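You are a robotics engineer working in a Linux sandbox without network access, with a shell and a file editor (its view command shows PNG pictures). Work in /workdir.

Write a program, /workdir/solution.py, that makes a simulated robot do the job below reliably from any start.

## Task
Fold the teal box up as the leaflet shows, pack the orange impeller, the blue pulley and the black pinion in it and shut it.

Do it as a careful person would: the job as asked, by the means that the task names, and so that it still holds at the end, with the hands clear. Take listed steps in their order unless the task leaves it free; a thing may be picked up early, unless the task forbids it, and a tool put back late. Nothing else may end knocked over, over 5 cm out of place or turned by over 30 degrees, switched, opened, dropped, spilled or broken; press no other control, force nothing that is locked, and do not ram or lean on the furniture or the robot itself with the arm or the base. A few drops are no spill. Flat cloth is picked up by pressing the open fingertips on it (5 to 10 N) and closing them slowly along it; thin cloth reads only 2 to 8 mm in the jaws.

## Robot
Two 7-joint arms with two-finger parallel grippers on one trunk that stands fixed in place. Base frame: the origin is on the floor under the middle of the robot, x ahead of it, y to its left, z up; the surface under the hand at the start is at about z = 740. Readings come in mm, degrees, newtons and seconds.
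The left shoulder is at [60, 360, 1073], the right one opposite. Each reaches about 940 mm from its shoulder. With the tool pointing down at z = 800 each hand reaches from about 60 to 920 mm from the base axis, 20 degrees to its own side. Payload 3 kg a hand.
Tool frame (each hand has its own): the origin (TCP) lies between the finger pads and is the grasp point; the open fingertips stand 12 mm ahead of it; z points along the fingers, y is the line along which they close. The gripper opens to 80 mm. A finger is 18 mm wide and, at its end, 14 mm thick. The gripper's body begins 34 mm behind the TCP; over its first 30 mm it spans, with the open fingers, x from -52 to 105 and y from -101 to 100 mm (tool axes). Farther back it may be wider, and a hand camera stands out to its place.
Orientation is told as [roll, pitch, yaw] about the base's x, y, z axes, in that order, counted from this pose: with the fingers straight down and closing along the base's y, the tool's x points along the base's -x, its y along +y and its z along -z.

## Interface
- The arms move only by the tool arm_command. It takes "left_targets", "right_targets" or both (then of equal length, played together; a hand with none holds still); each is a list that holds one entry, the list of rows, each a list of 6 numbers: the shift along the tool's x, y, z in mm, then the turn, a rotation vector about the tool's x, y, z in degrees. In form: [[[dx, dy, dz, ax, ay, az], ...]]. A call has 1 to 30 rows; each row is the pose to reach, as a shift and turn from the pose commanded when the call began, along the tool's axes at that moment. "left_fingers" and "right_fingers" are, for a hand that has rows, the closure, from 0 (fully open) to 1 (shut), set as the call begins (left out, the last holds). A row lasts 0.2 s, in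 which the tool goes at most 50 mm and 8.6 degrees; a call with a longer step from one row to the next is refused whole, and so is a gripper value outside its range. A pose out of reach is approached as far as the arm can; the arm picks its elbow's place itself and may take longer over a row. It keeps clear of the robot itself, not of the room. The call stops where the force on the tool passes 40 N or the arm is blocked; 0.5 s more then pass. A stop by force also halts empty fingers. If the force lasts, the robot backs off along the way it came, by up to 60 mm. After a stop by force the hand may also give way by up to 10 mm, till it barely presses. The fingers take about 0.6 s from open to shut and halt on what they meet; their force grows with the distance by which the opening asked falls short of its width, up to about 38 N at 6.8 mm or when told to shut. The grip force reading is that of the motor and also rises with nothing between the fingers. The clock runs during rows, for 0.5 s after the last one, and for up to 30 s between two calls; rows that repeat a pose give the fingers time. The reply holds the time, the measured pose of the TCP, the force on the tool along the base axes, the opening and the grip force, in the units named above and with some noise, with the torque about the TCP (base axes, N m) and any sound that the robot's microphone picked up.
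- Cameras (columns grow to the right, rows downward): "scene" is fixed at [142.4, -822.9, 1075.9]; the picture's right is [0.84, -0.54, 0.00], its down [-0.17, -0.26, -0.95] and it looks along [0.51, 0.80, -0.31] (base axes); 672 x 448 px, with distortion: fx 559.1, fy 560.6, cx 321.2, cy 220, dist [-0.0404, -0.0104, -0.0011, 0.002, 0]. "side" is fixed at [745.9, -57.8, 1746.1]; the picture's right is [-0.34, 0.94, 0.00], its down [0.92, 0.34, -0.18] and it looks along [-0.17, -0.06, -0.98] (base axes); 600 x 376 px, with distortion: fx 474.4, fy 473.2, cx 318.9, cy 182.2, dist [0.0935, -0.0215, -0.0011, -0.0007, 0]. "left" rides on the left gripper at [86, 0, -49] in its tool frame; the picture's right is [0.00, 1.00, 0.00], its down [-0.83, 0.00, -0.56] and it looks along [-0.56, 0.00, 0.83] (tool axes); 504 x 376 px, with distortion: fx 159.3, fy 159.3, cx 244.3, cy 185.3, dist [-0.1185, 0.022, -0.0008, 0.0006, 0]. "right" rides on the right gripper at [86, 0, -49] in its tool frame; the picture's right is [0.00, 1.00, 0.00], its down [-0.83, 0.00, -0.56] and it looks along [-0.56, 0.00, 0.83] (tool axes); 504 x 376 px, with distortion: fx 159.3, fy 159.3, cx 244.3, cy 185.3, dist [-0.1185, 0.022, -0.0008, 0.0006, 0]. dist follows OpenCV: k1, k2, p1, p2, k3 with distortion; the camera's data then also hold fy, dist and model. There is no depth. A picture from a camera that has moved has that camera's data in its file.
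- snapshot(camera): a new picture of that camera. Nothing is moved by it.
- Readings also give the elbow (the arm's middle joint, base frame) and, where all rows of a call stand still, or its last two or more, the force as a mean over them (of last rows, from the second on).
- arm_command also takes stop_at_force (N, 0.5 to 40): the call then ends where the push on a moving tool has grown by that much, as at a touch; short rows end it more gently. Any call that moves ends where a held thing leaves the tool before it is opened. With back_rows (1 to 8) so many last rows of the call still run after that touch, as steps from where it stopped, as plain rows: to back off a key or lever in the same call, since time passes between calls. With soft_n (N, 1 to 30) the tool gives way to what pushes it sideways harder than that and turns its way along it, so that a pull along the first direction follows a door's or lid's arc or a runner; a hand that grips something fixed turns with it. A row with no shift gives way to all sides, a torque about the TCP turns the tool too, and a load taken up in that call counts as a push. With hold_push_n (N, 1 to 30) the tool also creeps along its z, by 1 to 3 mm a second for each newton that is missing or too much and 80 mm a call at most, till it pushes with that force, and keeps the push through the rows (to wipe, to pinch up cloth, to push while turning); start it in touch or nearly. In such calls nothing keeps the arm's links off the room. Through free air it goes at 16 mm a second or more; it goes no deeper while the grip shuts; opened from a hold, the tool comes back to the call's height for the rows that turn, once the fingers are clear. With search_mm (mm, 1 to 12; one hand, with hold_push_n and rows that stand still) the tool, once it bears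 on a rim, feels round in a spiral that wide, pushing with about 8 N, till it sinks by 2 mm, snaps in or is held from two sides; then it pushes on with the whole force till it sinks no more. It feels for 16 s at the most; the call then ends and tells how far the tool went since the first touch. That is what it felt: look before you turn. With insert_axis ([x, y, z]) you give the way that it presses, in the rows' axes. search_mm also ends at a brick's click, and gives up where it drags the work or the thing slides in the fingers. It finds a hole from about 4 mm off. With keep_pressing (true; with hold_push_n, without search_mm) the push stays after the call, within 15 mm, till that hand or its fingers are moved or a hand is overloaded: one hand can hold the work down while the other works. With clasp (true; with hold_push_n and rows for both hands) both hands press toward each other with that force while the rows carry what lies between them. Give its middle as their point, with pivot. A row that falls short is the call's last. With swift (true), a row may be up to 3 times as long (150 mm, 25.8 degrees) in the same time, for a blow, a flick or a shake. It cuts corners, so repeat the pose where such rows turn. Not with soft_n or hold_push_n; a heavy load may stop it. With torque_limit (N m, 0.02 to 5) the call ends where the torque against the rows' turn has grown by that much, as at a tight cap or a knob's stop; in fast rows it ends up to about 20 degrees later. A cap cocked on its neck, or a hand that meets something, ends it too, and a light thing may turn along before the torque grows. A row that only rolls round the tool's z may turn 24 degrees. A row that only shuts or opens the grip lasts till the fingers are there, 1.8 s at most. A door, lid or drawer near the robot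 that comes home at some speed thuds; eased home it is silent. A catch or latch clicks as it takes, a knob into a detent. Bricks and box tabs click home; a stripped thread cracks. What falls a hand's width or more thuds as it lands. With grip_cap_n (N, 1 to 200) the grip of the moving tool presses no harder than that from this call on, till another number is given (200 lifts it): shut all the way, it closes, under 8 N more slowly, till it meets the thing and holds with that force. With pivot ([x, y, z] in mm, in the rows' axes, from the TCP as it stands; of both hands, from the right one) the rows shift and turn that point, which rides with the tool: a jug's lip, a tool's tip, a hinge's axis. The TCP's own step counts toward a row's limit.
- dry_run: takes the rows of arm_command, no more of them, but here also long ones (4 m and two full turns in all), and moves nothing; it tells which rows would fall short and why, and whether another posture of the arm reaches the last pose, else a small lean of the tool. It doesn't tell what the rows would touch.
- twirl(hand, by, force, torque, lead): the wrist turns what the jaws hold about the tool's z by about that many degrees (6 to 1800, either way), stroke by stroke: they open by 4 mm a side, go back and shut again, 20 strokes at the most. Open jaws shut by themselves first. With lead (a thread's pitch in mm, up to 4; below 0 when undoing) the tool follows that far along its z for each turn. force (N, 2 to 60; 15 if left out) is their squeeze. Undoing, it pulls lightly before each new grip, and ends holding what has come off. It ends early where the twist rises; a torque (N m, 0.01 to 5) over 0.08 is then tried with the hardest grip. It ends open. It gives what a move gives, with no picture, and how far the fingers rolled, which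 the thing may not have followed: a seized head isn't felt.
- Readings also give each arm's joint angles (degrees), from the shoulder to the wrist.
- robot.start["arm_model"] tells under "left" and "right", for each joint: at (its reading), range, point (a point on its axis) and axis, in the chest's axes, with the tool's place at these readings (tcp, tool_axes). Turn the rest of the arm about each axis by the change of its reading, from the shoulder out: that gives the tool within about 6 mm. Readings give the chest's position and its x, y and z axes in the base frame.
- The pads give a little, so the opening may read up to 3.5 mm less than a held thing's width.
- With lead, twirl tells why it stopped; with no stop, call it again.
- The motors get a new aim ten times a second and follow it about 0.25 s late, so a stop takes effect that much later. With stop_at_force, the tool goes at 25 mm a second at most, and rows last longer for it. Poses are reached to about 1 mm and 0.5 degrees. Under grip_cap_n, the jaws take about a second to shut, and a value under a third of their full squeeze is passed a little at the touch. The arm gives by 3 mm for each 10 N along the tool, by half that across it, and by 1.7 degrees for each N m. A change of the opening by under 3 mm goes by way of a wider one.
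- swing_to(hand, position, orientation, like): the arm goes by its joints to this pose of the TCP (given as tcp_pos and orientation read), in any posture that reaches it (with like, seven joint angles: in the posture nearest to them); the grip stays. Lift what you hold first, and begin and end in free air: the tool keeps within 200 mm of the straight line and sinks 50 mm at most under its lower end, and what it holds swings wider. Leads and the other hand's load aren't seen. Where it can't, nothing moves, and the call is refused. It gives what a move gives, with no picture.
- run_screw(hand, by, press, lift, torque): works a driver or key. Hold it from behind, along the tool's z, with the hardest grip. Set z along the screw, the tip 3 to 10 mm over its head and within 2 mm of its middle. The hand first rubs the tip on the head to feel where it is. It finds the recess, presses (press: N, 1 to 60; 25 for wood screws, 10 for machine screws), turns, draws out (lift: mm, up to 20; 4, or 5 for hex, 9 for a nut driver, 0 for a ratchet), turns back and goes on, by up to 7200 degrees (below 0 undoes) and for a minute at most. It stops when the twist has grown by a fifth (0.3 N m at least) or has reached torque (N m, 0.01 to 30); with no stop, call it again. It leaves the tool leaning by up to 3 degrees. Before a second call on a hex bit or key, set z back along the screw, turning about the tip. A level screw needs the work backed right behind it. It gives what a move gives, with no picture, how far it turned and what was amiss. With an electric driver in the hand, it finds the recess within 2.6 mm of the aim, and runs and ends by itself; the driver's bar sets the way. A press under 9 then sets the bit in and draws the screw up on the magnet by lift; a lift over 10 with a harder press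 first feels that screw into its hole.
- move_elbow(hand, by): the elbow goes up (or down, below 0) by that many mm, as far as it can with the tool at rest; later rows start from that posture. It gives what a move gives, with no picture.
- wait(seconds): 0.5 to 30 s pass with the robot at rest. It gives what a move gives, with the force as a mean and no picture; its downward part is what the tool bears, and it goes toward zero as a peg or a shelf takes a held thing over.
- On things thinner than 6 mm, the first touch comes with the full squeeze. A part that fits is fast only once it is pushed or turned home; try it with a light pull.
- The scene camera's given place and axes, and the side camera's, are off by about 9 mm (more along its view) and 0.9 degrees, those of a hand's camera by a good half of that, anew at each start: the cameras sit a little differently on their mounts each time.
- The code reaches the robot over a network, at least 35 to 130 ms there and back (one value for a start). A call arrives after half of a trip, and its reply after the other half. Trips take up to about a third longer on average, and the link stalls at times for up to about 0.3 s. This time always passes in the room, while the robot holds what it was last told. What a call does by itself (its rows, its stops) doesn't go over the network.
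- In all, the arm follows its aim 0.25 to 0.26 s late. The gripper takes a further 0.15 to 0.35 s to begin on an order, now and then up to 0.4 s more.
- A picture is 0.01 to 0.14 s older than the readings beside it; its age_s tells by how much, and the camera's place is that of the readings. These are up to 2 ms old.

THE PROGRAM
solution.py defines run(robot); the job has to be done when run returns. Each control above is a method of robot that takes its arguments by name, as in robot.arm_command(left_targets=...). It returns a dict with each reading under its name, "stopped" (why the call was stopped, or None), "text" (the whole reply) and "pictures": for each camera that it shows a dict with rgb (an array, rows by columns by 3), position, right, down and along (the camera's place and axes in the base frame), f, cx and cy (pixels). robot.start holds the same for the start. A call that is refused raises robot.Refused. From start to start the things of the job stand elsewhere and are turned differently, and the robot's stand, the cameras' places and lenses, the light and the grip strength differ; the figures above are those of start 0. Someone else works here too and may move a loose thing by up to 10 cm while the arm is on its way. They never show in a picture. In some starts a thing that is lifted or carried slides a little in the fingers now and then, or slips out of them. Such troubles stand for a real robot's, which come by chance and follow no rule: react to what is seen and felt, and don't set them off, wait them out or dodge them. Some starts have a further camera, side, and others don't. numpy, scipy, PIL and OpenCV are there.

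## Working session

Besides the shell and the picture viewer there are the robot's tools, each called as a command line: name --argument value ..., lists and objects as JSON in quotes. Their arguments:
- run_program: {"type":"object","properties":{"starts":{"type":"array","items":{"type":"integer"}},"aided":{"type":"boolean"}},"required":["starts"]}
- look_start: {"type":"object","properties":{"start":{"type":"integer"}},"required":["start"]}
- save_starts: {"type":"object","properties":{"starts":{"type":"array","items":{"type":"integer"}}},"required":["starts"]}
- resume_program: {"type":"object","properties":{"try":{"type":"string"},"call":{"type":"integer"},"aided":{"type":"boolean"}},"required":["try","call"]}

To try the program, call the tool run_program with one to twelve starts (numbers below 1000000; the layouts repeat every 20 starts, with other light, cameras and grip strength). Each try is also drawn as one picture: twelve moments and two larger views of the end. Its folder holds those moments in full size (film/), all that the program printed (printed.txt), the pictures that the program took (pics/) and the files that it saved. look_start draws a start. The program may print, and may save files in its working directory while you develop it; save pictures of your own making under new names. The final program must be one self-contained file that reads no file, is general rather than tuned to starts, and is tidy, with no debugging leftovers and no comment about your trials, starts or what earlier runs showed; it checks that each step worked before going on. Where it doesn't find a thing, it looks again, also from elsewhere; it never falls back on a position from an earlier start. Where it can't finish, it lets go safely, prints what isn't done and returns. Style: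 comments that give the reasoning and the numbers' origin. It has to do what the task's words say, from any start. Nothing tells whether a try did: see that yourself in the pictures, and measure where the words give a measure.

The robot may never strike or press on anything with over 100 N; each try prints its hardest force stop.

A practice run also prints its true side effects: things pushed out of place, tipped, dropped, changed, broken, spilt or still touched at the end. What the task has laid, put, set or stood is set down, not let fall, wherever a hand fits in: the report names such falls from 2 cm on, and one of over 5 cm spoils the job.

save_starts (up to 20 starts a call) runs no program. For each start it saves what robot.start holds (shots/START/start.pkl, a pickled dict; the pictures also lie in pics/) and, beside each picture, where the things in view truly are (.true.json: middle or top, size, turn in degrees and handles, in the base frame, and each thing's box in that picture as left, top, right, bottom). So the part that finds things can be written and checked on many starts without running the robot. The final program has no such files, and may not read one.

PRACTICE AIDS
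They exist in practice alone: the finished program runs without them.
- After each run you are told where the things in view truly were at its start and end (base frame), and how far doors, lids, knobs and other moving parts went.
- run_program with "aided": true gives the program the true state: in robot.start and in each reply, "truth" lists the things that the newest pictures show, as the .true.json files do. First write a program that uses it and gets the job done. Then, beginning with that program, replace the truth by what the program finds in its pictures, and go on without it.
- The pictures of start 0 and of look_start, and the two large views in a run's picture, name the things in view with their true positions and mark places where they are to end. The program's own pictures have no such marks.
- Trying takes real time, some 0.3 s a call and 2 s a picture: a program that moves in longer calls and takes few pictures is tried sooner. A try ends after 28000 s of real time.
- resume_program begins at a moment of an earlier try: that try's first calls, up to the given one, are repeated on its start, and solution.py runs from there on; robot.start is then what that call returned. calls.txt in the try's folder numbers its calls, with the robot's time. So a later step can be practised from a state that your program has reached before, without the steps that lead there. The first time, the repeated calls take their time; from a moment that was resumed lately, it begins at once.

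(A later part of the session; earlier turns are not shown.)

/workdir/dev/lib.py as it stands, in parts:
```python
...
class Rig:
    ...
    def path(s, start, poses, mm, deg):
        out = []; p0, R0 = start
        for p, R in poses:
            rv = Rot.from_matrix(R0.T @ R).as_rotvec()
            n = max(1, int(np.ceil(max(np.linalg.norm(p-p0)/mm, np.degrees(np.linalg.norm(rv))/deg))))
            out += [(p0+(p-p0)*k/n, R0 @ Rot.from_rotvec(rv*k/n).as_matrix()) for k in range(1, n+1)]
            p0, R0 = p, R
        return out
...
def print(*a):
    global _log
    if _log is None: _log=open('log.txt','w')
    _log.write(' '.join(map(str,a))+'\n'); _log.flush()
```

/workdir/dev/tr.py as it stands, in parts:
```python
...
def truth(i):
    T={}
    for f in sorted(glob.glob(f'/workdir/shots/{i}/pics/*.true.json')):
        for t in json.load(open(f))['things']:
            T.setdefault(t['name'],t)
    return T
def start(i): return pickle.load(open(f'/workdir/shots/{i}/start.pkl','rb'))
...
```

View /workdir/dev/v/a.png

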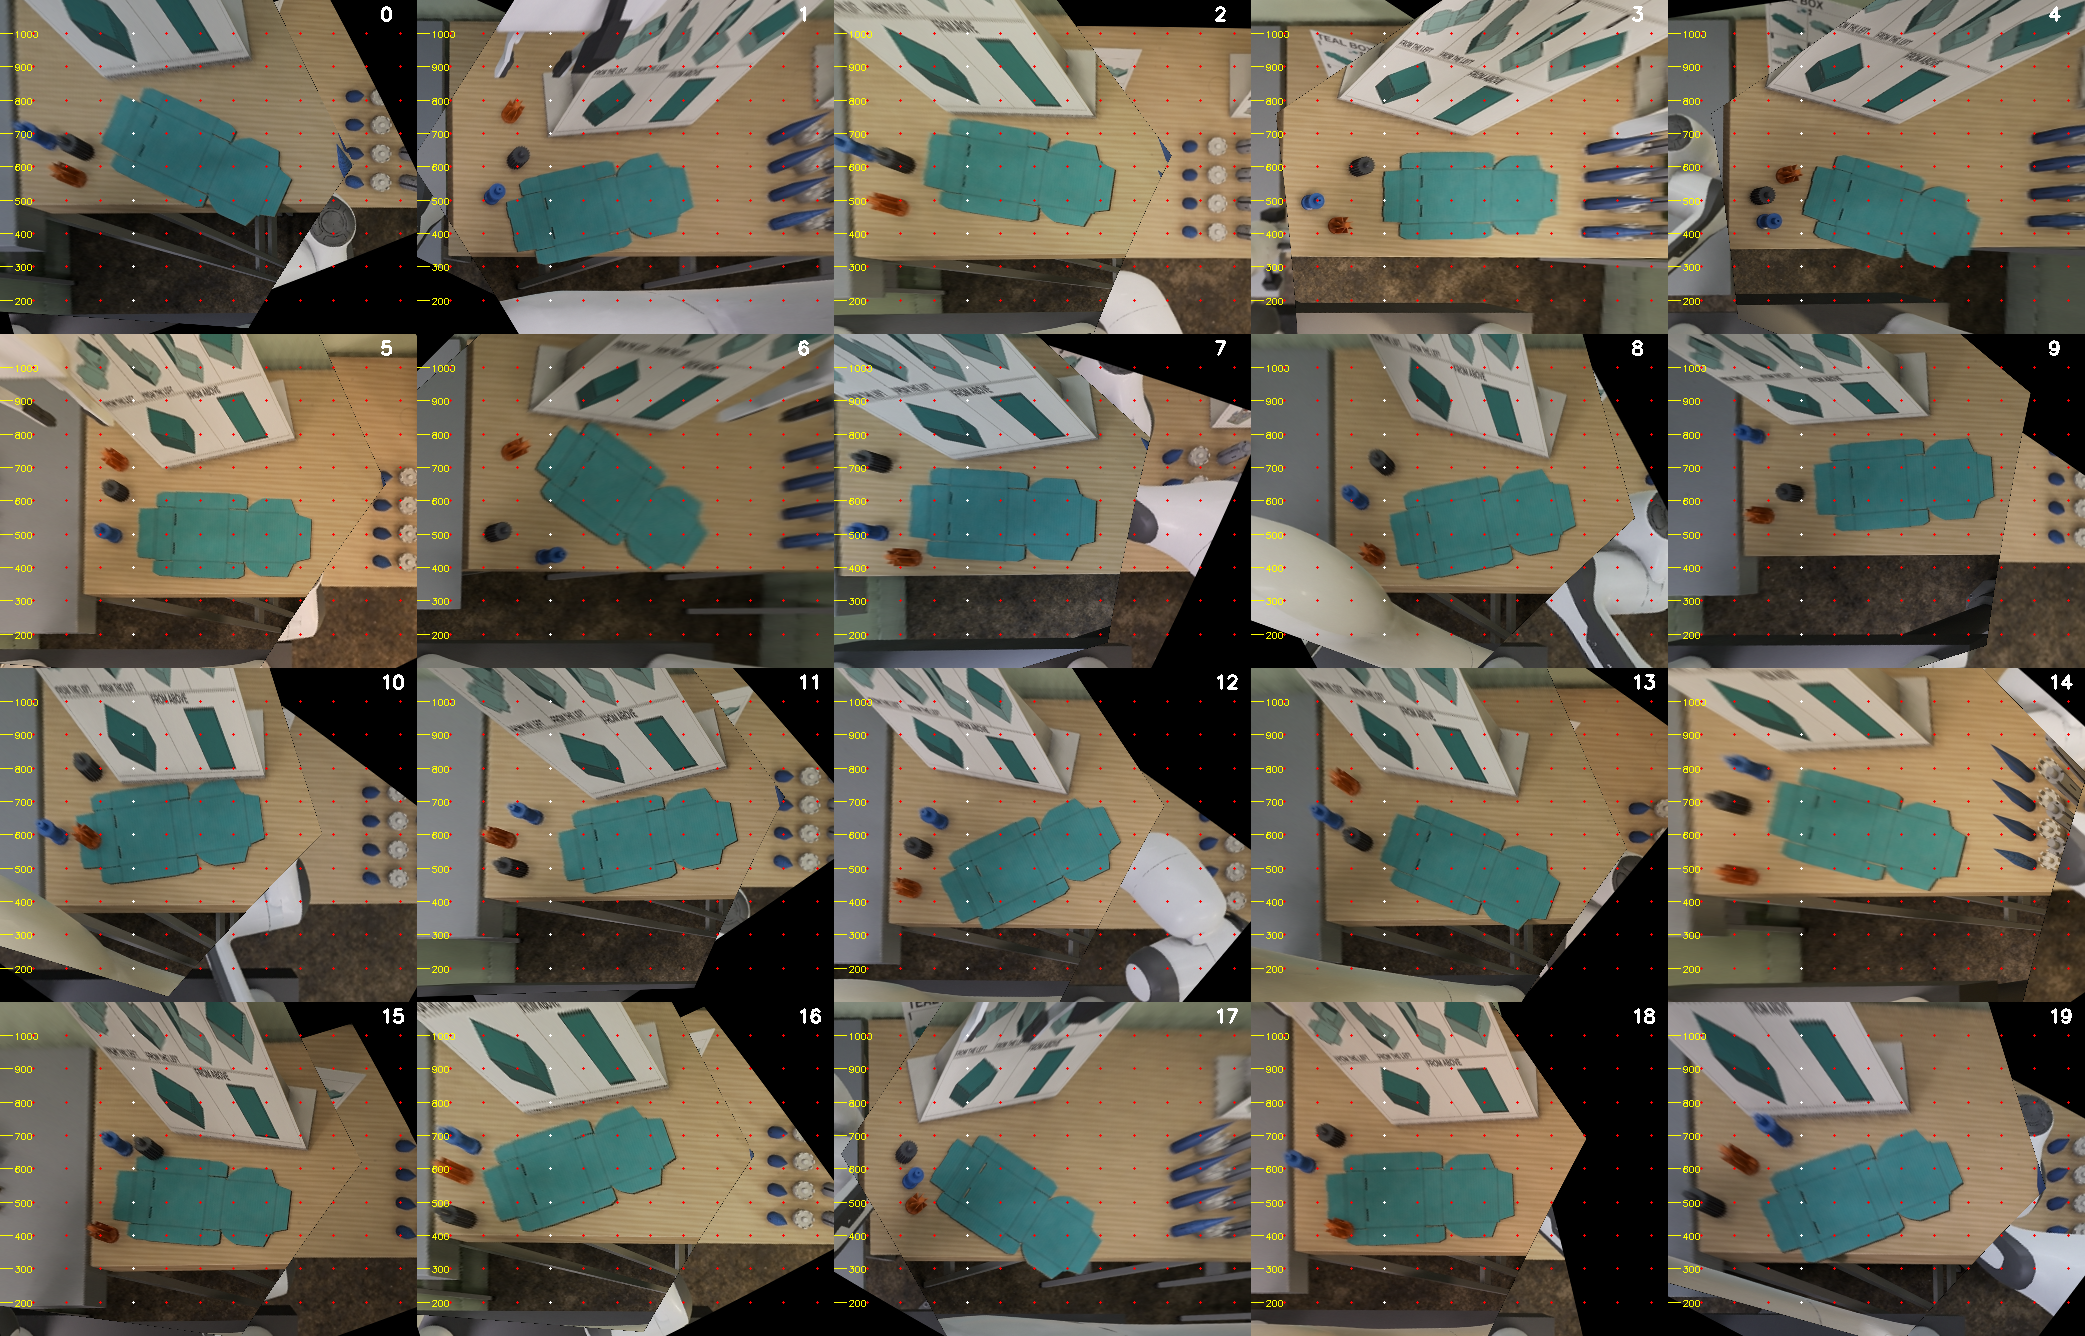

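```bash
cd /workdir; ls; cat dev/lib.py; cat dev/mk.sh dev/log.sh dev/tr.py; ls dev runs
```

```text
dev
pics
runs
shots
solution.py
start0
import numpy as np, cv2, time, pickle
from scipy.spatial.transform import Rotation as Rot, Slerp
DOWN = np.diag([-1., 1., -1.])
def rot(axis, deg):
    a = np.array({'x':[1,0,0],'y':[0,1,0],'z':[0,0,1]}[axis] if isinstance(axis,str) else axis, float)
    return Rot.from_rotvec(a/np.linalg.norm(a)*np.radians(deg)).as_matrix()
def V(*a): return np.array(a, float)
class Rig:
    def __init__(s, robot):
        s.robot = robot; s.r = robot.start; s.cmd = {}; s.truth = {}; s.n=0
        for h in ('left','right'): s.cmd[h] = s.pose(h)
        s.note(robot.start)
    def note(s, r):
        if 'left_tcp_pos' in r: s.r = r
        s.n+=1
        for t in r.get('truth') or []:
            if isinstance(t, dict): s.truth[t['name']] = dict(t, at=s.n)
    def pose(s, h):
        return (V(*s.r[h+'_tcp_pos']), Rot.from_euler('xyz', s.r[h+'_orientation'], degrees=True).as_matrix() @ DOWN)
    def force(s,h): return V(*s.r[h+'_wrist_force'])
    def path(s, start, poses, mm, deg):
        out = []; p0, R0 = start
        for p, R in poses:
            rv = Rot.from_matrix(R0.T @ R).as_rotvec()
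            n = max(1, int(np.ceil(max(np.linalg.norm(p-p0)/mm, np.degrees(np.linalg.norm(rv))/deg))))
            out += [(p0+(p-p0)*k/n, R0 @ Rot.from_rotvec(rv*k/n).as_matrix()) for k in range(1, n+1)]
            p0, R0 = p, R
        return out
    def rows(s,h,P):
        p0,R0 = s.cmd[h]
        return [[[float(v) for v in np.r_[R0.T@(p-p0), np.degrees(Rot.from_matrix(R0.T@R).as_rotvec())]] for p,R in P]]
    def go(s, left=None, right=None, mm=40, deg=8, lf=None, rf=None, **kw):
        P = {}
        for h, q, f in (('left', left, lf), ('right', right, rf)):
            if q is None and f is not None: q = [s.cmd[h]]*4
            if q is not None: P[h] = s.path(s.cmd[h], [q] if isinstance(q, tuple) else q, mm, deg)
        n = max(map(len, P.values()))
        for h in P: P[h] += [P[h][-1]]*(n-len(P[h]))
        for i in range(0, n, 30):
            a = {h+'_targets': s.rows(h,P[h][i:i+30]) for h in P}
            if lf is not None: a['left_fingers'] = lf
            if rf is not None: a['right_fingers'] = rf
            r = s.robot.arm_command(**a, **kw); s.note(r)
            for h in P: s.cmd[h] = P[h][i:i+30][-1]
            if r['stopped'] or 'hold_push_n' in kw:
                for h in P: s.cmd[h] = s.pose(h)
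            for l in r['text'].split('\n'):
                if 'reach' in l or 'short' in l: print('   !!',l[:200])
            if r['stopped']:
                
                if 'as much as was asked' not in r['stopped']: print('   STOP', r['stopped'][:150])
                break
        return r
    def snap(s, cam, name=None):
        r = s.robot.snapshot(camera=cam); s.note(r)
        p = r['pictures'][cam]
        if name: pickle.dump((p,s.truth,{k:v for k,v in s.r.items() if k!='pictures'}), open(name+'.pkl','wb'))
        return p
    def frame(s):
        b = s.truth['teal box']; s.O = V(b['centre'][0], b['centre'][1], 740); s.B = rot('z', b['yaw'])
    def W(s, p, R): return (s.O + s.B @ V(*p), s.B @ R)
    def show(s, tag="", hs=("right",)):
        t = f"{tag} t={s.r['clock']:.1f}"
        for h in hs:
            p,R = s.pose(h)
            t += f" | {h[0]} {np.round(s.B.T@(p-s.O),1)} F{np.round(s.B.T@s.force(h),1)} g{s.r[h+'_finger_gap']:.1f}"
        print(t)
    def angles(s,tag=''):
        ab=lambda n:''.join(w[0] for w in n[9:].split())
        b=s.truth['teal box']
        print(tag,'box',b['centre'],b['yaw'],'tilt',b['tilt'],' '.join(f"{ab(n)}={t['now']:.0f}"+('' if t['at']==s.n else '?') for n,t in sorted(s.truth.items()) if 'now' in t and abs(t['now'])>1))
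np.set_printoptions(suppress=True)
_log=None
def print(*a):
    global _log
    if _log is None: _log=open('log.txt','w')
    _log.write(' '.join(map(str,a))+'\n'); _log.flush()
#!/bin/bash
cat /workdir/dev/lib.py "$@" > /workdir/solution.py
#!/bin/bash
d=$(ls -d /workdir/runs/* | tail -1); cat $d/log.txt | cut -c1-600; tail -5 $d/printed.txt 2>/dev/null| cut -c1-300
import json,glob,pickle,numpy as np
def truth(i):
    T={}
    for f in sorted(glob.glob(f'/workdir/shots/{i}/pics/*.true.json')):
        for t in json.load(open(f))['things']:
            T.setdefault(t['name'],t)
    return T
def start(i): return pickle.load(open(f'/workdir/shots/{i}/start.pkl','rb'))
if __name__=='__main__':
    for i in range(20):
        T=truth(i); s=start(i)
        b=T['teal box']
        print(i,b['centre'],b['size'],b['yaw'],b['foot_top_z'],[ (T[n]['centre'],T[n]['size']) for n in('orange impeller','blue pulley','black pinion')])
        print('   ',s['left_tcp_pos'],s['left_orientation'],s['right_tcp_pos'],s['right_orientation'],s['chest position'],s['chest axes'][0],list(s['pictures']))
    names=set()
    for i in range(20): names|=set(truth(i))
    print(names)
    for n in sorted(names):
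        L=[]
        for i in range(20):
            T=truth(i)
            if n not in T or 'pivot' not in T[n]: continue
            b=T['teal box']; a=np.radians(b['yaw']); R=np.array([[np.cos(a),np.sin(a),0],[-np.sin(a),np.cos(a),0],[0,0,1]])
            c=np.array(b['centre']); t=T[n]
            h=t.get('handles',[t['centre']])[0]
            L.append(np.r_[R@(t['centre']-c),R@(t['pivot']-c),R@t['axis'],R@(h-c),t['shut_open']])
        if L: print(n,len(L),np.round(np.mean(L,0),1),'sd',np.round(np.std(L,0).max(),1))
dev:
e1.py
e2.py
e3.py
lib.py
log.sh
mk.sh
mont.py
rect0.py
rect1.py
tr.py
v

runs:
002_start2
003_start2
004_start2
005_start2
006_start2
007_start2
008_start2
009_start2
010_start2
011_start2
012_start2
013_start2
014_start2
015_start2
016_start2
017_start2
018_start2
```

View /workdir/start0/pics/000_scene.png

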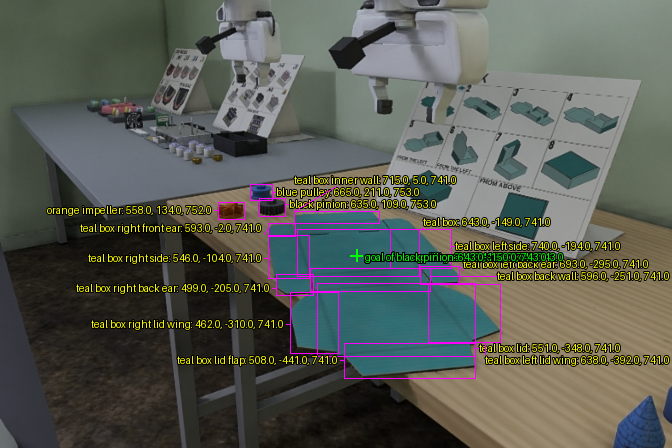

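```bash
cd /workdir; cat dev/e3.py; cat dev/rect1.py; cat dev/mont.py; ls dev/v pics | head -50; python dev/tr.py | head -60
```

```text
def run(robot):
    g = Rig(robot); g.note(robot.snapshot(camera='scene')); g.frame()
    T = rot('z',180)@DOWN
    Y=60
    rs=lambda: g.truth['teal box right side']['now']
    Q = rot('y',2)@rot('z',90)@T
    s = np.sign((Q@V(0,1,0))[0]); tip=Q@V(0,-s*14,12.3)
    def P(x,z): return g.W(V(x,Y,z)-tip,Q)
    def at():
        p,R=g.pose('right'); q=g.B.T@(p-g.O)+tip; F=g.B.T@g.force('right')
        return f"({q[0]:.1f},{q[2]:.1f} F{F[0]:.1f},{F[2]:.1f} a{rs():.1f})"
    g.go(right=P(140,10)); g.go(right=P(140,2),mm=3)
    def A(th,pre=0):
        t=np.radians(th); r=51.5 if th<90 else 46
        return P(81.5+r*np.cos(t)+1.5*np.sin(t)-pre,max(1.5,1.5+r*np.sin(t)-1.5*np.cos(t)-(5.5 if th<90 else 0)))
    for th in (45,60,75,90,105,120,135,150,165):
        t0=rs(); pre=lambda t:np.interp(t,[30,70],[3.5,0])
        g.go(right=A(t0,-3)); 
        g.go(right=[A(t0,pre(t0))]*2+[A(t,pre(t)) for t in np.arange(t0,th,5)]+[A(th,pre(th))]*5,mm=6); a=at()
        g.go(right=[A(t) for t in np.arange(th,t0,-5)]+[A(t0,-6)]); b=at(); g.note(robot.wait(seconds=3)); print(th,a,'back',b,at())
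    g.note(robot.wait(seconds=30)); g.angles('30s')
    g.snap('scene')
import sys; sys.path.insert(0,'/workdir/dev')
from tr import *
import cv2
def proj(p,P):
    d=P-p['position']; z=d@p['along']; x=d@p['right']/z; y=d@p['down']/z
    k1,k2,p1,p2,k3=p['dist']; r2=x*x+y*y; s=1+k1*r2+k2*r2*r2+k3*r2**3
    xd=x*s+2*p1*x*y+p2*(r2+2*x*x); yd=y*s+p1*(r2+2*y*y)+2*p2*x*y
    uv=np.stack([p['f']*xd+p['cx'],p['fy']*yd+p['cy']],-1); uv[(z<=0)|(r2>4.5)]=-1
    return uv
if __name__=='__main__':
  out=[]
  for i in range(20):
    s=start(i)
    Y,X=np.meshgrid(np.arange(400,-850,-3.),np.arange(1100,100,-3.))
    P=np.stack([X,Y,0*X+740],-1)
    p=s['pictures']['scene'];uv=proj(p,P).astype(np.float32)
    im=cv2.remap(p['rgb'][...,::-1].copy(),uv[...,0],uv[...,1],cv2.INTER_LINEAR)
    p=s['pictures']['side'];uv=proj(p,P).astype(np.float32)
    im2=cv2.remap(p['rgb'][...,::-1].copy(),uv[...,0],uv[...,1],cv2.INTER_LINEAR)
    m=im.sum(2)==0; im[m]=im2[m]
    for x in range(200,1100,100): cv2.line(im,(0,(1100-x)//3),(12,(1100-x)//3),(0,255,255)); cv2.putText(im,str(x),(14,(1100-x)//3+4),0,.3,(0,255,255))
    for x in range(200,1100,100):
        for y in range(-800,400,100): cv2.circle(im,((400-y)//3,(1100-x)//3),1,(0,0,255) if y else (255,255,255),-1)
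    cv2.putText(im,str(i),(380,20),0,.6,(255,255,255),2)
    out.append(im)
  cv2.imwrite('dev/v/a.png',np.vstack([np.hstack(out[i*5:i*5+5]) for i in range(4)]))
import sys,cv2,numpy as np
# usage: mont.py cols scale file[:x0,y0,x1,y1] ...
cols=int(sys.argv[1]); sc=float(sys.argv[2]); ims=[]
for a in sys.argv[3:]:
    f,_,c=a.partition(':'); im=cv2.imread(f)
    if c: x0,y0,x1,y1=map(int,c.split(',')); im=im[y0:y1,x0:x1]
    im=cv2.resize(im,None,fx=sc,fy=sc,interpolation=cv2.INTER_CUBIC if sc>1 else cv2.INTER_AREA)
    cv2.putText(im,f.split('/')[-1][:-4],(3,14),0,.5,(0,255,255),1); ims.append(im)
H=max(i.shape[0] for i in ims);W=max(i.shape[1] for i in ims)
ims=[cv2.copyMakeBorder(i,0,H-i.shape[0],0,W-i.shape[1],0) for i in ims]
while len(ims)%cols: ims.append(0*ims[0])
cv2.imwrite('/workdir/dev/v/a.png',np.vstack([np.hstack(ims[i:i+cols]) for i in range(0,len(ims),cols)]))
dev/v:
a.png
b.png

pics:
0 [643.0, -149.0, 741.0] [163.0, 173.0, 3.0] 155.0 [740.0, 743.0] [([558.0, 134.0, 752.0], [52.0, 52.0, 24.0]), ([665.0, 211.0, 753.0], [46.0, 46.0, 27.0]), ([635.0, 109.0, 753.0], [52.0, 52.0, 26.0])]
    [655.6, 222.0, 987.0] [0.0, 0.0, 0.0] [602.0, -310.5, 987.7] [0.0, 0.0, 0.0] [0.1, -0.1, 1073.0] [1.0, 0.0004, 0.0] ['scene', 'right', 'left', 'side']
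1 [450.0, -61.0, 742.0] [163.0, 173.0, 3.0] -168.0 [740.0, 743.0] [([746.0, 129.0, 752.0], [52.0, 52.0, 24.0]), ([499.0, 186.0, 753.0], [46.0, 46.0, 27.0]), ([607.0, 115.0, 753.0], [52.0, 52.0, 26.0])]
    [503.1, 326.6, 984.2] [0.0, 0.0, 0.0] [654.1, -193.8, 1064.5] [0.0, 0.0, 0.0] [0.0, -0.0, 1073.0] [1.0, 0.0004, 0.0] ['scene', 'right', 'left', 'side']
2 [580.0, -120.0, 742.0] [163.0, 173.0, 3.0] 170.0 [740.0, 743.0] [([476.0, 163.0, 752.0], [52.0, 52.0, 24.0]), ([633.0, 243.0, 753.0], [46.0, 46.0, 27.0]), ([599.0, 138.0, 753.0], [52.0, 52.0, 26.0])]
    [526.1, 197.0, 1032.7] [0.0, 0.0, 0.0] [596.4, -205.5, 987.3] [0.0, 0.0, 0.0] [-0.1, 0.2, 1073.2] [1.0, 0.0, 0.0] ['scene', 'right', 'left', 'side']
3 [523.0, -204.0, 742.0] [163.0, 173.0, 3.0] -179.0 [740.0, 743.0] [([431.0, 131.0, 752.0], [52.0, 52.0, 24.0]), ([500.0, 218.0, 753.0], [46.0, 46.0, 27.0]), ([605.0, 73.0, 753.0], [52.0, 52.0, 26.0])]
    [518.0, 137.5, 1020.1] [0.0, 0.0, 0.0] [477.4, -221.9, 1003.9] [0.0, 0.0, 0.0] [0.1, 0.1, 1073.0] [1.0, 0.0, 0.0] ['scene', 'right', 'left', 'side']
4 [462.0, -231.0, 741.0] [163.0, 173.0, 3.0] 164.0 [740.0, 743.0] [([560.0, 32.0, 752.0], [52.0, 52.0, 24.0]), ([421.0, 93.0, 753.0], [46.0, 46.0, 27.0]), ([497.0, 112.0, 753.0], [52.0, 52.0, 26.0])]
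    [510.6, 159.0, 1029.7] [0.0, 0.0, 0.0] [599.9, -315.6, 1001.0] [0.0, 0.0, 0.0] [0.0, 0.0, 1072.8] [1.0, 0.0004, 0.0] ['scene', 'right', 'left', 'side']
5 [517.0, -173.0, 741.0] [163.0, 173.0, 3.0] 178.0 [740.0, 743.0] [([746.0, 88.0, 752.0], [52.0, 52.0, 24.0]), ([518.0, 101.0, 753.0], [46.0, 46.0, 27.0]), ([649.0, 82.0, 753.0], [52.0, 52.0, 26.0])]
    [541.7, 199.0, 980.9] [0.0, 0.0, 0.0] [515.7, -303.7, 977.4] [0.0, 0.0, 0.0] [0.0, -0.0, 1072.9] [1.0, 0.0004, 0.0] ['scene', 'right', 'left', 'side']
6 [634.0, -141.0, 741.0] [163.0, 173.0, 3.0] 146.0 [740.0, 743.0] [([729.0, 137.0, 752.0], [52.0, 52.0, 24.0]), ([420.0, 29.0, 753.0], [46.0, 46.0, 27.0]), ([489.0, 184.0, 753.0], [52.0, 52.0, 26.0])]
    [543.6, 232.6, 989.8] [0.0, 0.0, 0.0] [586.6, -270.3, 1002.4] [0.0, 0.0, 0.0] [-0.1, -0.1, 1073.0] [1.0, 0.0004, 0.0] ['scene', 'right', 'left', 'side']
7 [562.0, -63.0, 742.0] [163.0, 173.0, 3.0] 176.0 [740.0, 743.0] [([437.0, 135.0, 752.0], [52.0, 52.0, 24.0]), ([511.0, 227.0, 753.0], [46.0, 46.0, 27.0]), ([713.0, 214.0, 753.0], [52.0, 52.0, 26.0])]
    [529.0, 320.5, 1008.3] [0.0, 0.0, 0.0] [670.0, -163.3, 985.6] [0.0, 0.0, 0.0] [-0.0, 0.0, 1073.0] [1.0, 0.0, 0.0] ['scene', 'right', 'left', 'side']
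8 [505.0, -224.0, 742.0] [163.0, 173.0, 3.0] -169.0 [740.0, 743.0] [([418.0, 25.0, 752.0], [52.0, 52.0, 24.0]), ([581.0, 70.0, 753.0], [46.0, 46.0, 27.0]), ([684.0, -7.0, 753.0], [52.0, 52.0, 26.0])]
    [496.5, 129.7, 990.9] [0.0, 0.0, 0.0] [457.9, -331.1, 1035.6] [0.0, 0.0, 0.0] [0.0, 0.1, 1073.0] [1.0, 0.0004, 0.0] ['scene', 'right', 'left', 'side']
9 [648.0, -224.0, 742.0] [163.0, 173.0, 3.0] -176.0 [740.0, 743.0] [([558.0, 130.0, 752.0], [52.0, 52.0, 24.0]), ([799.0, 151.0, 753.0], [46.0, 46.0, 27.0]), ([624.0, 35.0, 753.0], [52.0, 52.0, 26.0])]
    [563.6, 262.0, 1064.7] [0.0, 0.0, 0.0] [617.2, -314.5, 1060.8] [0.0, 0.0, 0.0] [0.0, -0.1, 1073.0] [1.0, 0.0, 0.0] ['scene', 'right', 'left', 'side']
10 [590.0, -52.0, 741.0] [163.0, 173.0, 3.0] -172.0 [740.0, 743.0] [([569.0, 101.0, 755.0], [52.0, 52.0, 24.0]), ([584.0, 201.0, 753.0], [46.0, 46.0, 27.0]), ([769.0, 99.0, 753.0], [52.0, 52.0, 26.0])]
    [462.1, 252.0, 1022.6] [0.0, 0.0, 0.0] [634.1, -252.9, 1028.0] [0.0, 0.0, 0.0] [-0.1, -0.0, 1072.9] [1.0, 0.0, 0.0] ['scene', 'right', 'left', 'side']
11 [594.0, -193.0, 742.0] [163.0, 173.0, 3.0] -169.0 [740.0, 743.0] [([613.0, 176.0, 752.0], [52.0, 52.0, 24.0]), ([684.0, 91.0, 753.0], [46.0, 46.0, 27.0]), ([520.0, 135.0, 753.0], [52.0, 52.0, 26.0])]
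    [495.7, 181.9, 1061.2] [0.0, 0.0, 0.0] [575.8, -281.4, 988.5] [0.0, 0.0, 0.0] [0.1, 0.1, 1073.0] [1.0, 0.0004, 0.0] ['scene', 'right', 'left', 'side']
12 [490.0, -113.0, 742.0] [163.0, 173.0, 3.0] -153.0 [740.0, 743.0] [([437.0, 178.0, 752.0], [52.0, 52.0, 24.0]), ([646.0, 99.0, 753.0], [46.0, 46.0, 27.0]), ([557.0, 146.0, 753.0], [52.0, 52.0, 26.0])]
    [577.7, 267.3, 1029.5] [0.0, 0.0, 0.0] [670.8, -155.9, 985.1] [0.0, 0.0, 0.0] [0.0, 0.0, 1073.0] [1.0, 0.0, 0.0] ['scene', 'right', 'left', 'side']
13 [513.0, -187.0, 741.0] [163.0, 173.0, 3.0] 158.0 [740.0, 743.0] [([743.0, 111.0, 752.0], [52.0, 52.0, 24.0]), ([637.0, 161.0, 753.0], [46.0, 46.0, 27.0]), ([570.0, 73.0, 753.0], [52.0, 52.0, 26.0])]
    [571.5, 242.7, 1052.1] [0.0, 0.0, 0.0] [538.5, -317.6, 1036.1] [0.0, 0.0, 0.0] [0.1, 0.1, 1073.0] [1.0, 0.0004, 0.0] ['scene', 'right', 'left', 'side']
14 [628.0, -177.0, 742.0] [163.0, 173.0, 3.0] 165.0 [740.0, 743.0] [([483.0, 95.0, 752.0], [52.0, 52.0, 24.0]), ([779.0, 44.0, 753.0], [46.0, 46.0, 27.0]), ([683.0, 104.0, 753.0], [52.0, 52.0, 26.0])]
    [599.1, 261.6, 1022.5] [0.0, 0.0, 0.0] [647.8, -257.6, 1063.5] [0.0, 0.0, 0.0] [0.1, 0.1, 1073.0] [1.0, 0.0004, 0.0] ['scene', 'right', 'left', 'side']
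15 [534.0, -124.0, 742.0] [163.0, 173.0, 3.0] 174.0 [740.0, 743.0] [([431.0, 88.0, 752.0], [52.0, 52.0, 24.0]), ([701.0, 48.0, 753.0], [46.0, 46.0, 27.0]), ([683.0, -52.0, 755.0], [52.0, 52.0, 26.0])]
    [501.5, 225.2, 1057.6] [0.0, 0.0, 0.0] [564.7, -224.6, 997.5] [0.0, 0.0, 0.0] [-0.1, 0.1, 1073.0] [1.0, 0.0004, 0.0] ['scene', 'right', 'left', 'side']
16 [558.0, -53.0, 741.0] [163.0, 173.0, 3.0] -161.0 [740.0, 743.0] [([556.0, 214.0, 752.0], [52.0, 52.0, 24.0]), ([641.0, 189.0, 753.0], [46.0, 46.0, 27.0]), ([428.0, 203.0, 753.0], [52.0, 52.0, 26.0])]
    [549.7, 366.5, 1004.1] [0.0, 0.0, 0.0] [536.9, -110.5, 988.3] [0.0, 0.0, 0.0] [0.0, 0.2, 1072.9] [1.0, 0.0, 0.0] ['scene', 'right', 'left', 'side']
17 [521.0, -100.0, 741.0] [163.0, 173.0, 3.0] 147.0 [740.0, 743.0] [([489.0, 151.0, 752.0], [52.0, 52.0, 24.0]), ([562.0, 163.0, 753.0], [46.0, 46.0, 27.0]), ([640.0, 182.0, 753.0], [52.0, 52.0, 26.0])]
    [549.2, 258.7, 993.2] [0.0, 0.0, 0.0] [511.5, -198.4, 1027.4] [0.0, 0.0, 0.0] [0.0, 0.2, 1073.1] [1.0, 0.0, 0.0] ['scene', 'right', 'left', 'side']
18 [487.0, -48.0, 741.0] [163.0, 173.0, 3.0] -178.0 [740.0, 743.0] [([395.0, 95.0, 755.0], [52.0, 52.0, 24.0]), ([584.0, 207.0, 753.0], [46.0, 46.0, 27.0]), ([660.0, 122.0, 753.0], [52.0, 52.0, 26.0])]
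    [526.0, 317.1, 1065.3] [0.0, 0.0, 0.0] [582.0, -232.4, 995.6] [0.0, 0.0, 0.0] [0.1, -0.0, 1073.0] [1.0, 0.0, 0.0] ['scene', 'right', 'left', 'side']
19 [472.0, -176.0, 741.0] [163.0, 173.0, 3.0] -159.0 [740.0, 743.0] [([572.0, 61.0, 752.0], [52.0, 52.0, 24.0]), ([649.0, -33.0, 753.0], [46.0, 46.0, 27.0]), ([453.0, 148.0, 753.0], [52.0, 52.0, 26.0])]
    [638.9, 163.0, 1019.3] [0.0, 0.0, 0.0] [492.9, -312.0, 979.9] [0.0, 0.0, 0.0] [-0.2, 0.1, 1073.1] [1.0, 0.0004, 0.0] ['scene', 'right', 'left', 'side']
{'teal box right back ear', 'teal box front wall', 'orange impeller', 'teal box inner wall', 'teal box right front ear', 'teal box lid', 'teal box', 'teal box right lid wing', 'box leaflet', 'teal box left front ear', 'blue pulley', 'black pinion', 'teal box wall top', 'teal box left back ear', 'teal box back wall', 'teal box left side', 'teal box right side', 'teal box left lid wing', 'teal box lid flap', 'teal box inside'}
teal box back wall 20 [-2.000e-01  1.122e+02  0.000e+00 -1.000e-01  8.640e+01  0.000e+00
  1.000e+00  0.000e+00  0.000e+00 -2.000e-01  1.122e+02  0.000e+00
  9.000e+01  0.000e+00] sd 0.7
teal box front wall 14 [ 2.000e-01 -1.122e+02  0.000e+00  1.000e-01 -8.670e+01  0.000e+00
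 -1.000e+00 -0.000e+00  0.000e+00  2.000e-01 -1.122e+02  0.000e+00
  9.000e+01  0.000e+00] sd 0.6
teal box inner wall 10 [ 1.000e-01 -1.697e+02  0.000e+00  3.000e-01 -1.443e+02  0.000e+00
 -1.000e+00 -0.000e+00  0.000e+00  3.000e-01 -1.867e+02 -4.000e-01
  9.000e+01  0.000e+00] sd 1.0
teal box left back ear 20 [-107.2  111.6    0.  -107.9   83.1   -0.     1.     0.     0.   -97.
  133.5    0.    90.     0. ] sd 0.8
teal box left front ear 11 [-1.069e+02 -1.128e+02 -1.000e-01 -1.076e+02 -8.370e+01 -1.000e-01
 -1.000e+00 -0.000e+00  0.000e+00 -9.630e+01 -1.356e+02 -6.000e-01
  9.000e+01  0.000e+00] sd 0.8
teal box left lid wing 17 [ -97.1  222.5   -0.4  -77.1  219.3   -0.4   -0.     1.     0.  -112.1
  234.3   -0.4   90.     0. ] sd 1.3
teal box left side 19 [-1.071e+02 -4.000e-01 -1.000e-01 -8.150e+01 -4.000e-01  0.000e+00
 -0.000e+00  1.000e+00  0.000e+00 -1.071e+02 -4.000e-01 -1.000e-01
  9.000e+01  0.000e+00] sd 0.5
```

```bash
cd /workdir; ls runs/018_start2 runs/018_start2/pics; ls runs/00[2-4]_start2/pics; python - <<'E'
import sys; sys.path.insert(0,'dev')
from tr import *
s=start(2)
print(s['arm_model'])
T=truth(2)
for n,t in T.items(): print(t)
E
```

```text
runs/018_start2:
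calls.txt
film
film.png
log.txt
pics
printed.txt
solution.py

runs/018_start2/pics:
016_scene.json
016_scene.png
073_scene.json
073_scene.png
runs/002_start2/pics:
000_left.json
000_left.png
000_right.json
000_right.png
000_scene.json
000_scene.png
000_side.json
000_side.png
002_right.json
002_right.png
003_scene.json
003_scene.png
006_right.json
006_right.png
008_right.json
008_right.png
011_right.json
011_right.png
013_scene.json
013_scene.png
015_scene.json
015_scene.png

runs/003_start2/pics:
000_left.json
000_left.png
000_right.json
000_right.png
000_scene.json
000_scene.png
000_side.json
000_side.png
011_scene.json
011_scene.png
022_scene.json
022_scene.png
026_scene.json
026_scene.png
050_scene.json
050_scene.png

runs/004_start2/pics:
000_left.json
000_left.png
000_right.json
000_right.png
000_scene.json
000_scene.png
000_side.json
000_side.png
007_scene.json
007_scene.png
045_scene.json
045_scene.png
049_scene.json
049_scene.png
073_scene.json
073_scene.png
{'left': {'at': [14.58, -6.64, 4.61, 132.27, 0.66, 54.36, 18.78], 'range': [[-164.0, 164.0], [-99.0, 99.0], [-164.0, 164.0], [6.0, 174.0], [-164.0, 164.0], [-33.0, 179.0], [-209.0, 119.0]], 'point': [[60.0, 360.0, 0.0], [60.0, 360.0, 0.0], [24.6, 369.2, 313.9], [102.0, 342.2, 323.4], [442.7, 225.4, 166.7], [442.7, 225.4, 166.7], [526.0, 197.1, 59.7]], 'axis': [[0.0, 0.0, -1.0], [0.2517, 0.9678, 0.0], [0.112, -0.0291, -0.9933], [0.3281, 0.9446, 0.0093], [-0.7694, 0.2615, 0.5827], [0.3218, 0.9468, 0.0], [0.0, 0.0, 1.0]], 'slides': [False, False, False, False, False, False, False], 'tcp': [526.0, 197.1, -40.3], 'tool_axes': [[-1.0, -0.0001, 0.0], [-0.0001, 1.0, 0.0], [0.0, 0.0, -1.0]]}, 'right': {'at': [11.05, 7.34, 5.1, 122.37, -0.84, 50.32, 16.65], 'range': [[-164.0, 164.0], [-99.0, 99.0], [-164.0, 164.0], [6.0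, 174.0], [-164.0, 164.0], [-33.0, 179.0], [-209.0, 119.0]], 'point': [[60.0, -360.0, 0.0], [60.0, -360.0, 0.0], [99.6, -352.3, 313.4], [178.2, -329.4, 302.9], [512.2, -230.9, 121.2], [512.2, -230.9, 121.2], [596.5, -205.6, 14.2]], 'axis': [[0.0, 0.0, 1.0], [-0.1916, 0.9815, 0.0], [0.1254, 0.0245, 0.9918], [-0.2774, 0.9607, 0.0114], [0.7374, 0.2205, -0.6385], [-0.2865, 0.9581, 0.0], [0.0, 0.0, -1.0]], 'slides': [False, False, False, False, False, False, False], 'tcp': [596.5, -205.6, -85.8], 'tool_axes': [[-1.0, 0.0001, 0.0], [0.0001, 1.0, 0.0], [0.0, 0.0, -1.0]]}}
{'name': 'teal box', 'centre': [580.0, -120.0, 742.0], 'size': [163.0, 173.0, 3.0], 'yaw': 170.0, 'tilt': 0, 'foot_top_z': [740.0, 743.0], 'box': [71, 110, 156, 187]}
{'name': 'orange impeller', 'centre': [476.0, 163.0, 752.0], 'size': [52.0, 52.0, 24.0], 'yaw': 87.0, 'tilt': 0, 'foot_top_z': [740.0, 764.0], 'box': [214, 90, 241, 120]}
{'name': 'teal box inside', 'top': [580.0, -122.0, 743.0], 'size': [136.0, 136.0], 'yaw': 170.0}
{'name': 'blue pulley', 'centre': [633.0, 243.0, 753.0], 'size': [46.0, 46.0, 27.0], 'yaw': -96.0, 'tilt': 0, 'foot_top_z': [740.0, 767.0], 'box': [254, 165, 273, 185]}
{'name': 'black pinion', 'centre': [599.0, 138.0, 753.0], 'size': [52.0, 52.0, 26.0], 'yaw': -170.0, 'tilt': 0, 'foot_top_z': [740.0, 766.0], 'box': [207, 150, 231, 174]}
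{'name': 'teal box back wall', 'centre': [561.0, -231.0, 742.0], 'moves': 'turns', 'axis': [-0.99, 0.17, 0.0], 'pivot': [565.0, -206.0, 742.0], 'now': -0.1, 'shut_open': [90.0, 0.0], 'box': [50, 111, 98, 178]}
{'name': 'teal box left back ear', 'centre': [667.0, -249.0, 742.0], 'handles': [[653.0, -268.0, 742.0]], 'moves': 'turns', 'axis': [-0.99, 0.17, 0.0], 'pivot': [672.0, -221.0, 742.0], 'now': -0.0, 'shut_open': [90.0, 0.0], 'box': [78, 176, 101, 192]}
{'name': 'teal box left side', 'centre': [686.0, -138.0, 742.0], 'moves': 'turns', 'axis': [-0.17, -0.99, 0.0], 'pivot': [660.0, -134.0, 742.0], 'now': -0.0, 'shut_open': [90.0, 0.0], 'box': [96, 178, 155, 202]}
{'name': 'box leaflet', 'centre': [835.0, -209.0, 873.0], 'size': [420.0, 193.0, 265.0], 'yaw': -92.0, 'tilt': 0, 'foot_top_z': [740.0, 1005.0], 'box': [-62, 201, 193, 345]}
{'name': 'teal box right back ear', 'centre': [456.0, -212.0, 742.0], 'handles': [[456.0, -235.0, 742.0]], 'moves': 'turns', 'axis': [-0.99, 0.17, 0.0], 'pivot': [460.0, -184.0, 742.0], 'now': -0.0, 'shut_open': [90.0, 0.0], 'box': [38, 88, 75, 117]}
{'name': 'teal box lid', 'centre': [543.0, -336.0, 741.0], 'moves': 'turns', 'axis': [-0.99, 0.17, 0.0], 'pivot': [557.0, -256.0, 741.0], 'now': 0.1, 'shut_open': [90.0, 0.0], 'box': [-61, 92, 81, 174]}
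{'name': 'teal box left lid wing', 'centre': [638.0, -356.0, 741.0], 'handles': [[651.0, -370.0, 741.0]], 'moves': 'turns', 'axis': [-0.17, -0.99, 0.0], 'pivot': [619.0, -350.0, 741.0], 'now': 0.0, 'shut_open': [90.0, 0.0], 'box': [24, 166, 77, 184]}
{'name': 'teal box right side', 'centre': [474.0, -102.0, 742.0], 'moves': 'turns', 'axis': [0.17, 0.99, 0.0], 'pivot': [500.0, -107.0, 742.0], 'now': -0.0, 'shut_open': [90.0, 0.0], 'box': [63, 85, 147, 132]}
{'name': 'teal box right lid wing', 'centre': [447.0, -323.0, 741.0], 'handles': [[430.0, -332.0, 741.0]], 'moves': 'turns', 'axis': [0.17, 0.99, 0.0], 'pivot': [467.0, -324.0, 741.0], 'now': 0.0, 'shut_open': [90.0, 0.0], 'box': [-80, 63, 49, 116]}
{'name': 'teal box front wall', 'centre': [599.0, -10.0, 742.0], 'moves': 'turns', 'axis': [0.99, -0.17, 0.0], 'pivot': [595.0, -35.0, 742.0], 'now': 0.0, 'shut_open': [90.0, 0.0], 'box': [143, 125, 174, 190]}
{'name': 'teal box left front ear', 'centre': [705.0, -28.0, 742.0], 'handles': [[698.0, -3.0, 741.0]], 'moves': 'turns', 'axis': [0.99, -0.17, 0.0], 'pivot': [700.0, -57.0, 742.0], 'now': 0.0, 'shut_open': [90.0, 0.0], 'box': [152, 187, 176, 203]}
```

```bash
cd /workdir; python dev/mont.py 2 1.5 runs/002_start2/pics/002_right.png runs/002_start2/pics/006_right.png runs/002_start2/pics/008_right.png runs/002_start2/pics/011_right.png
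```

```text
(no output)
```

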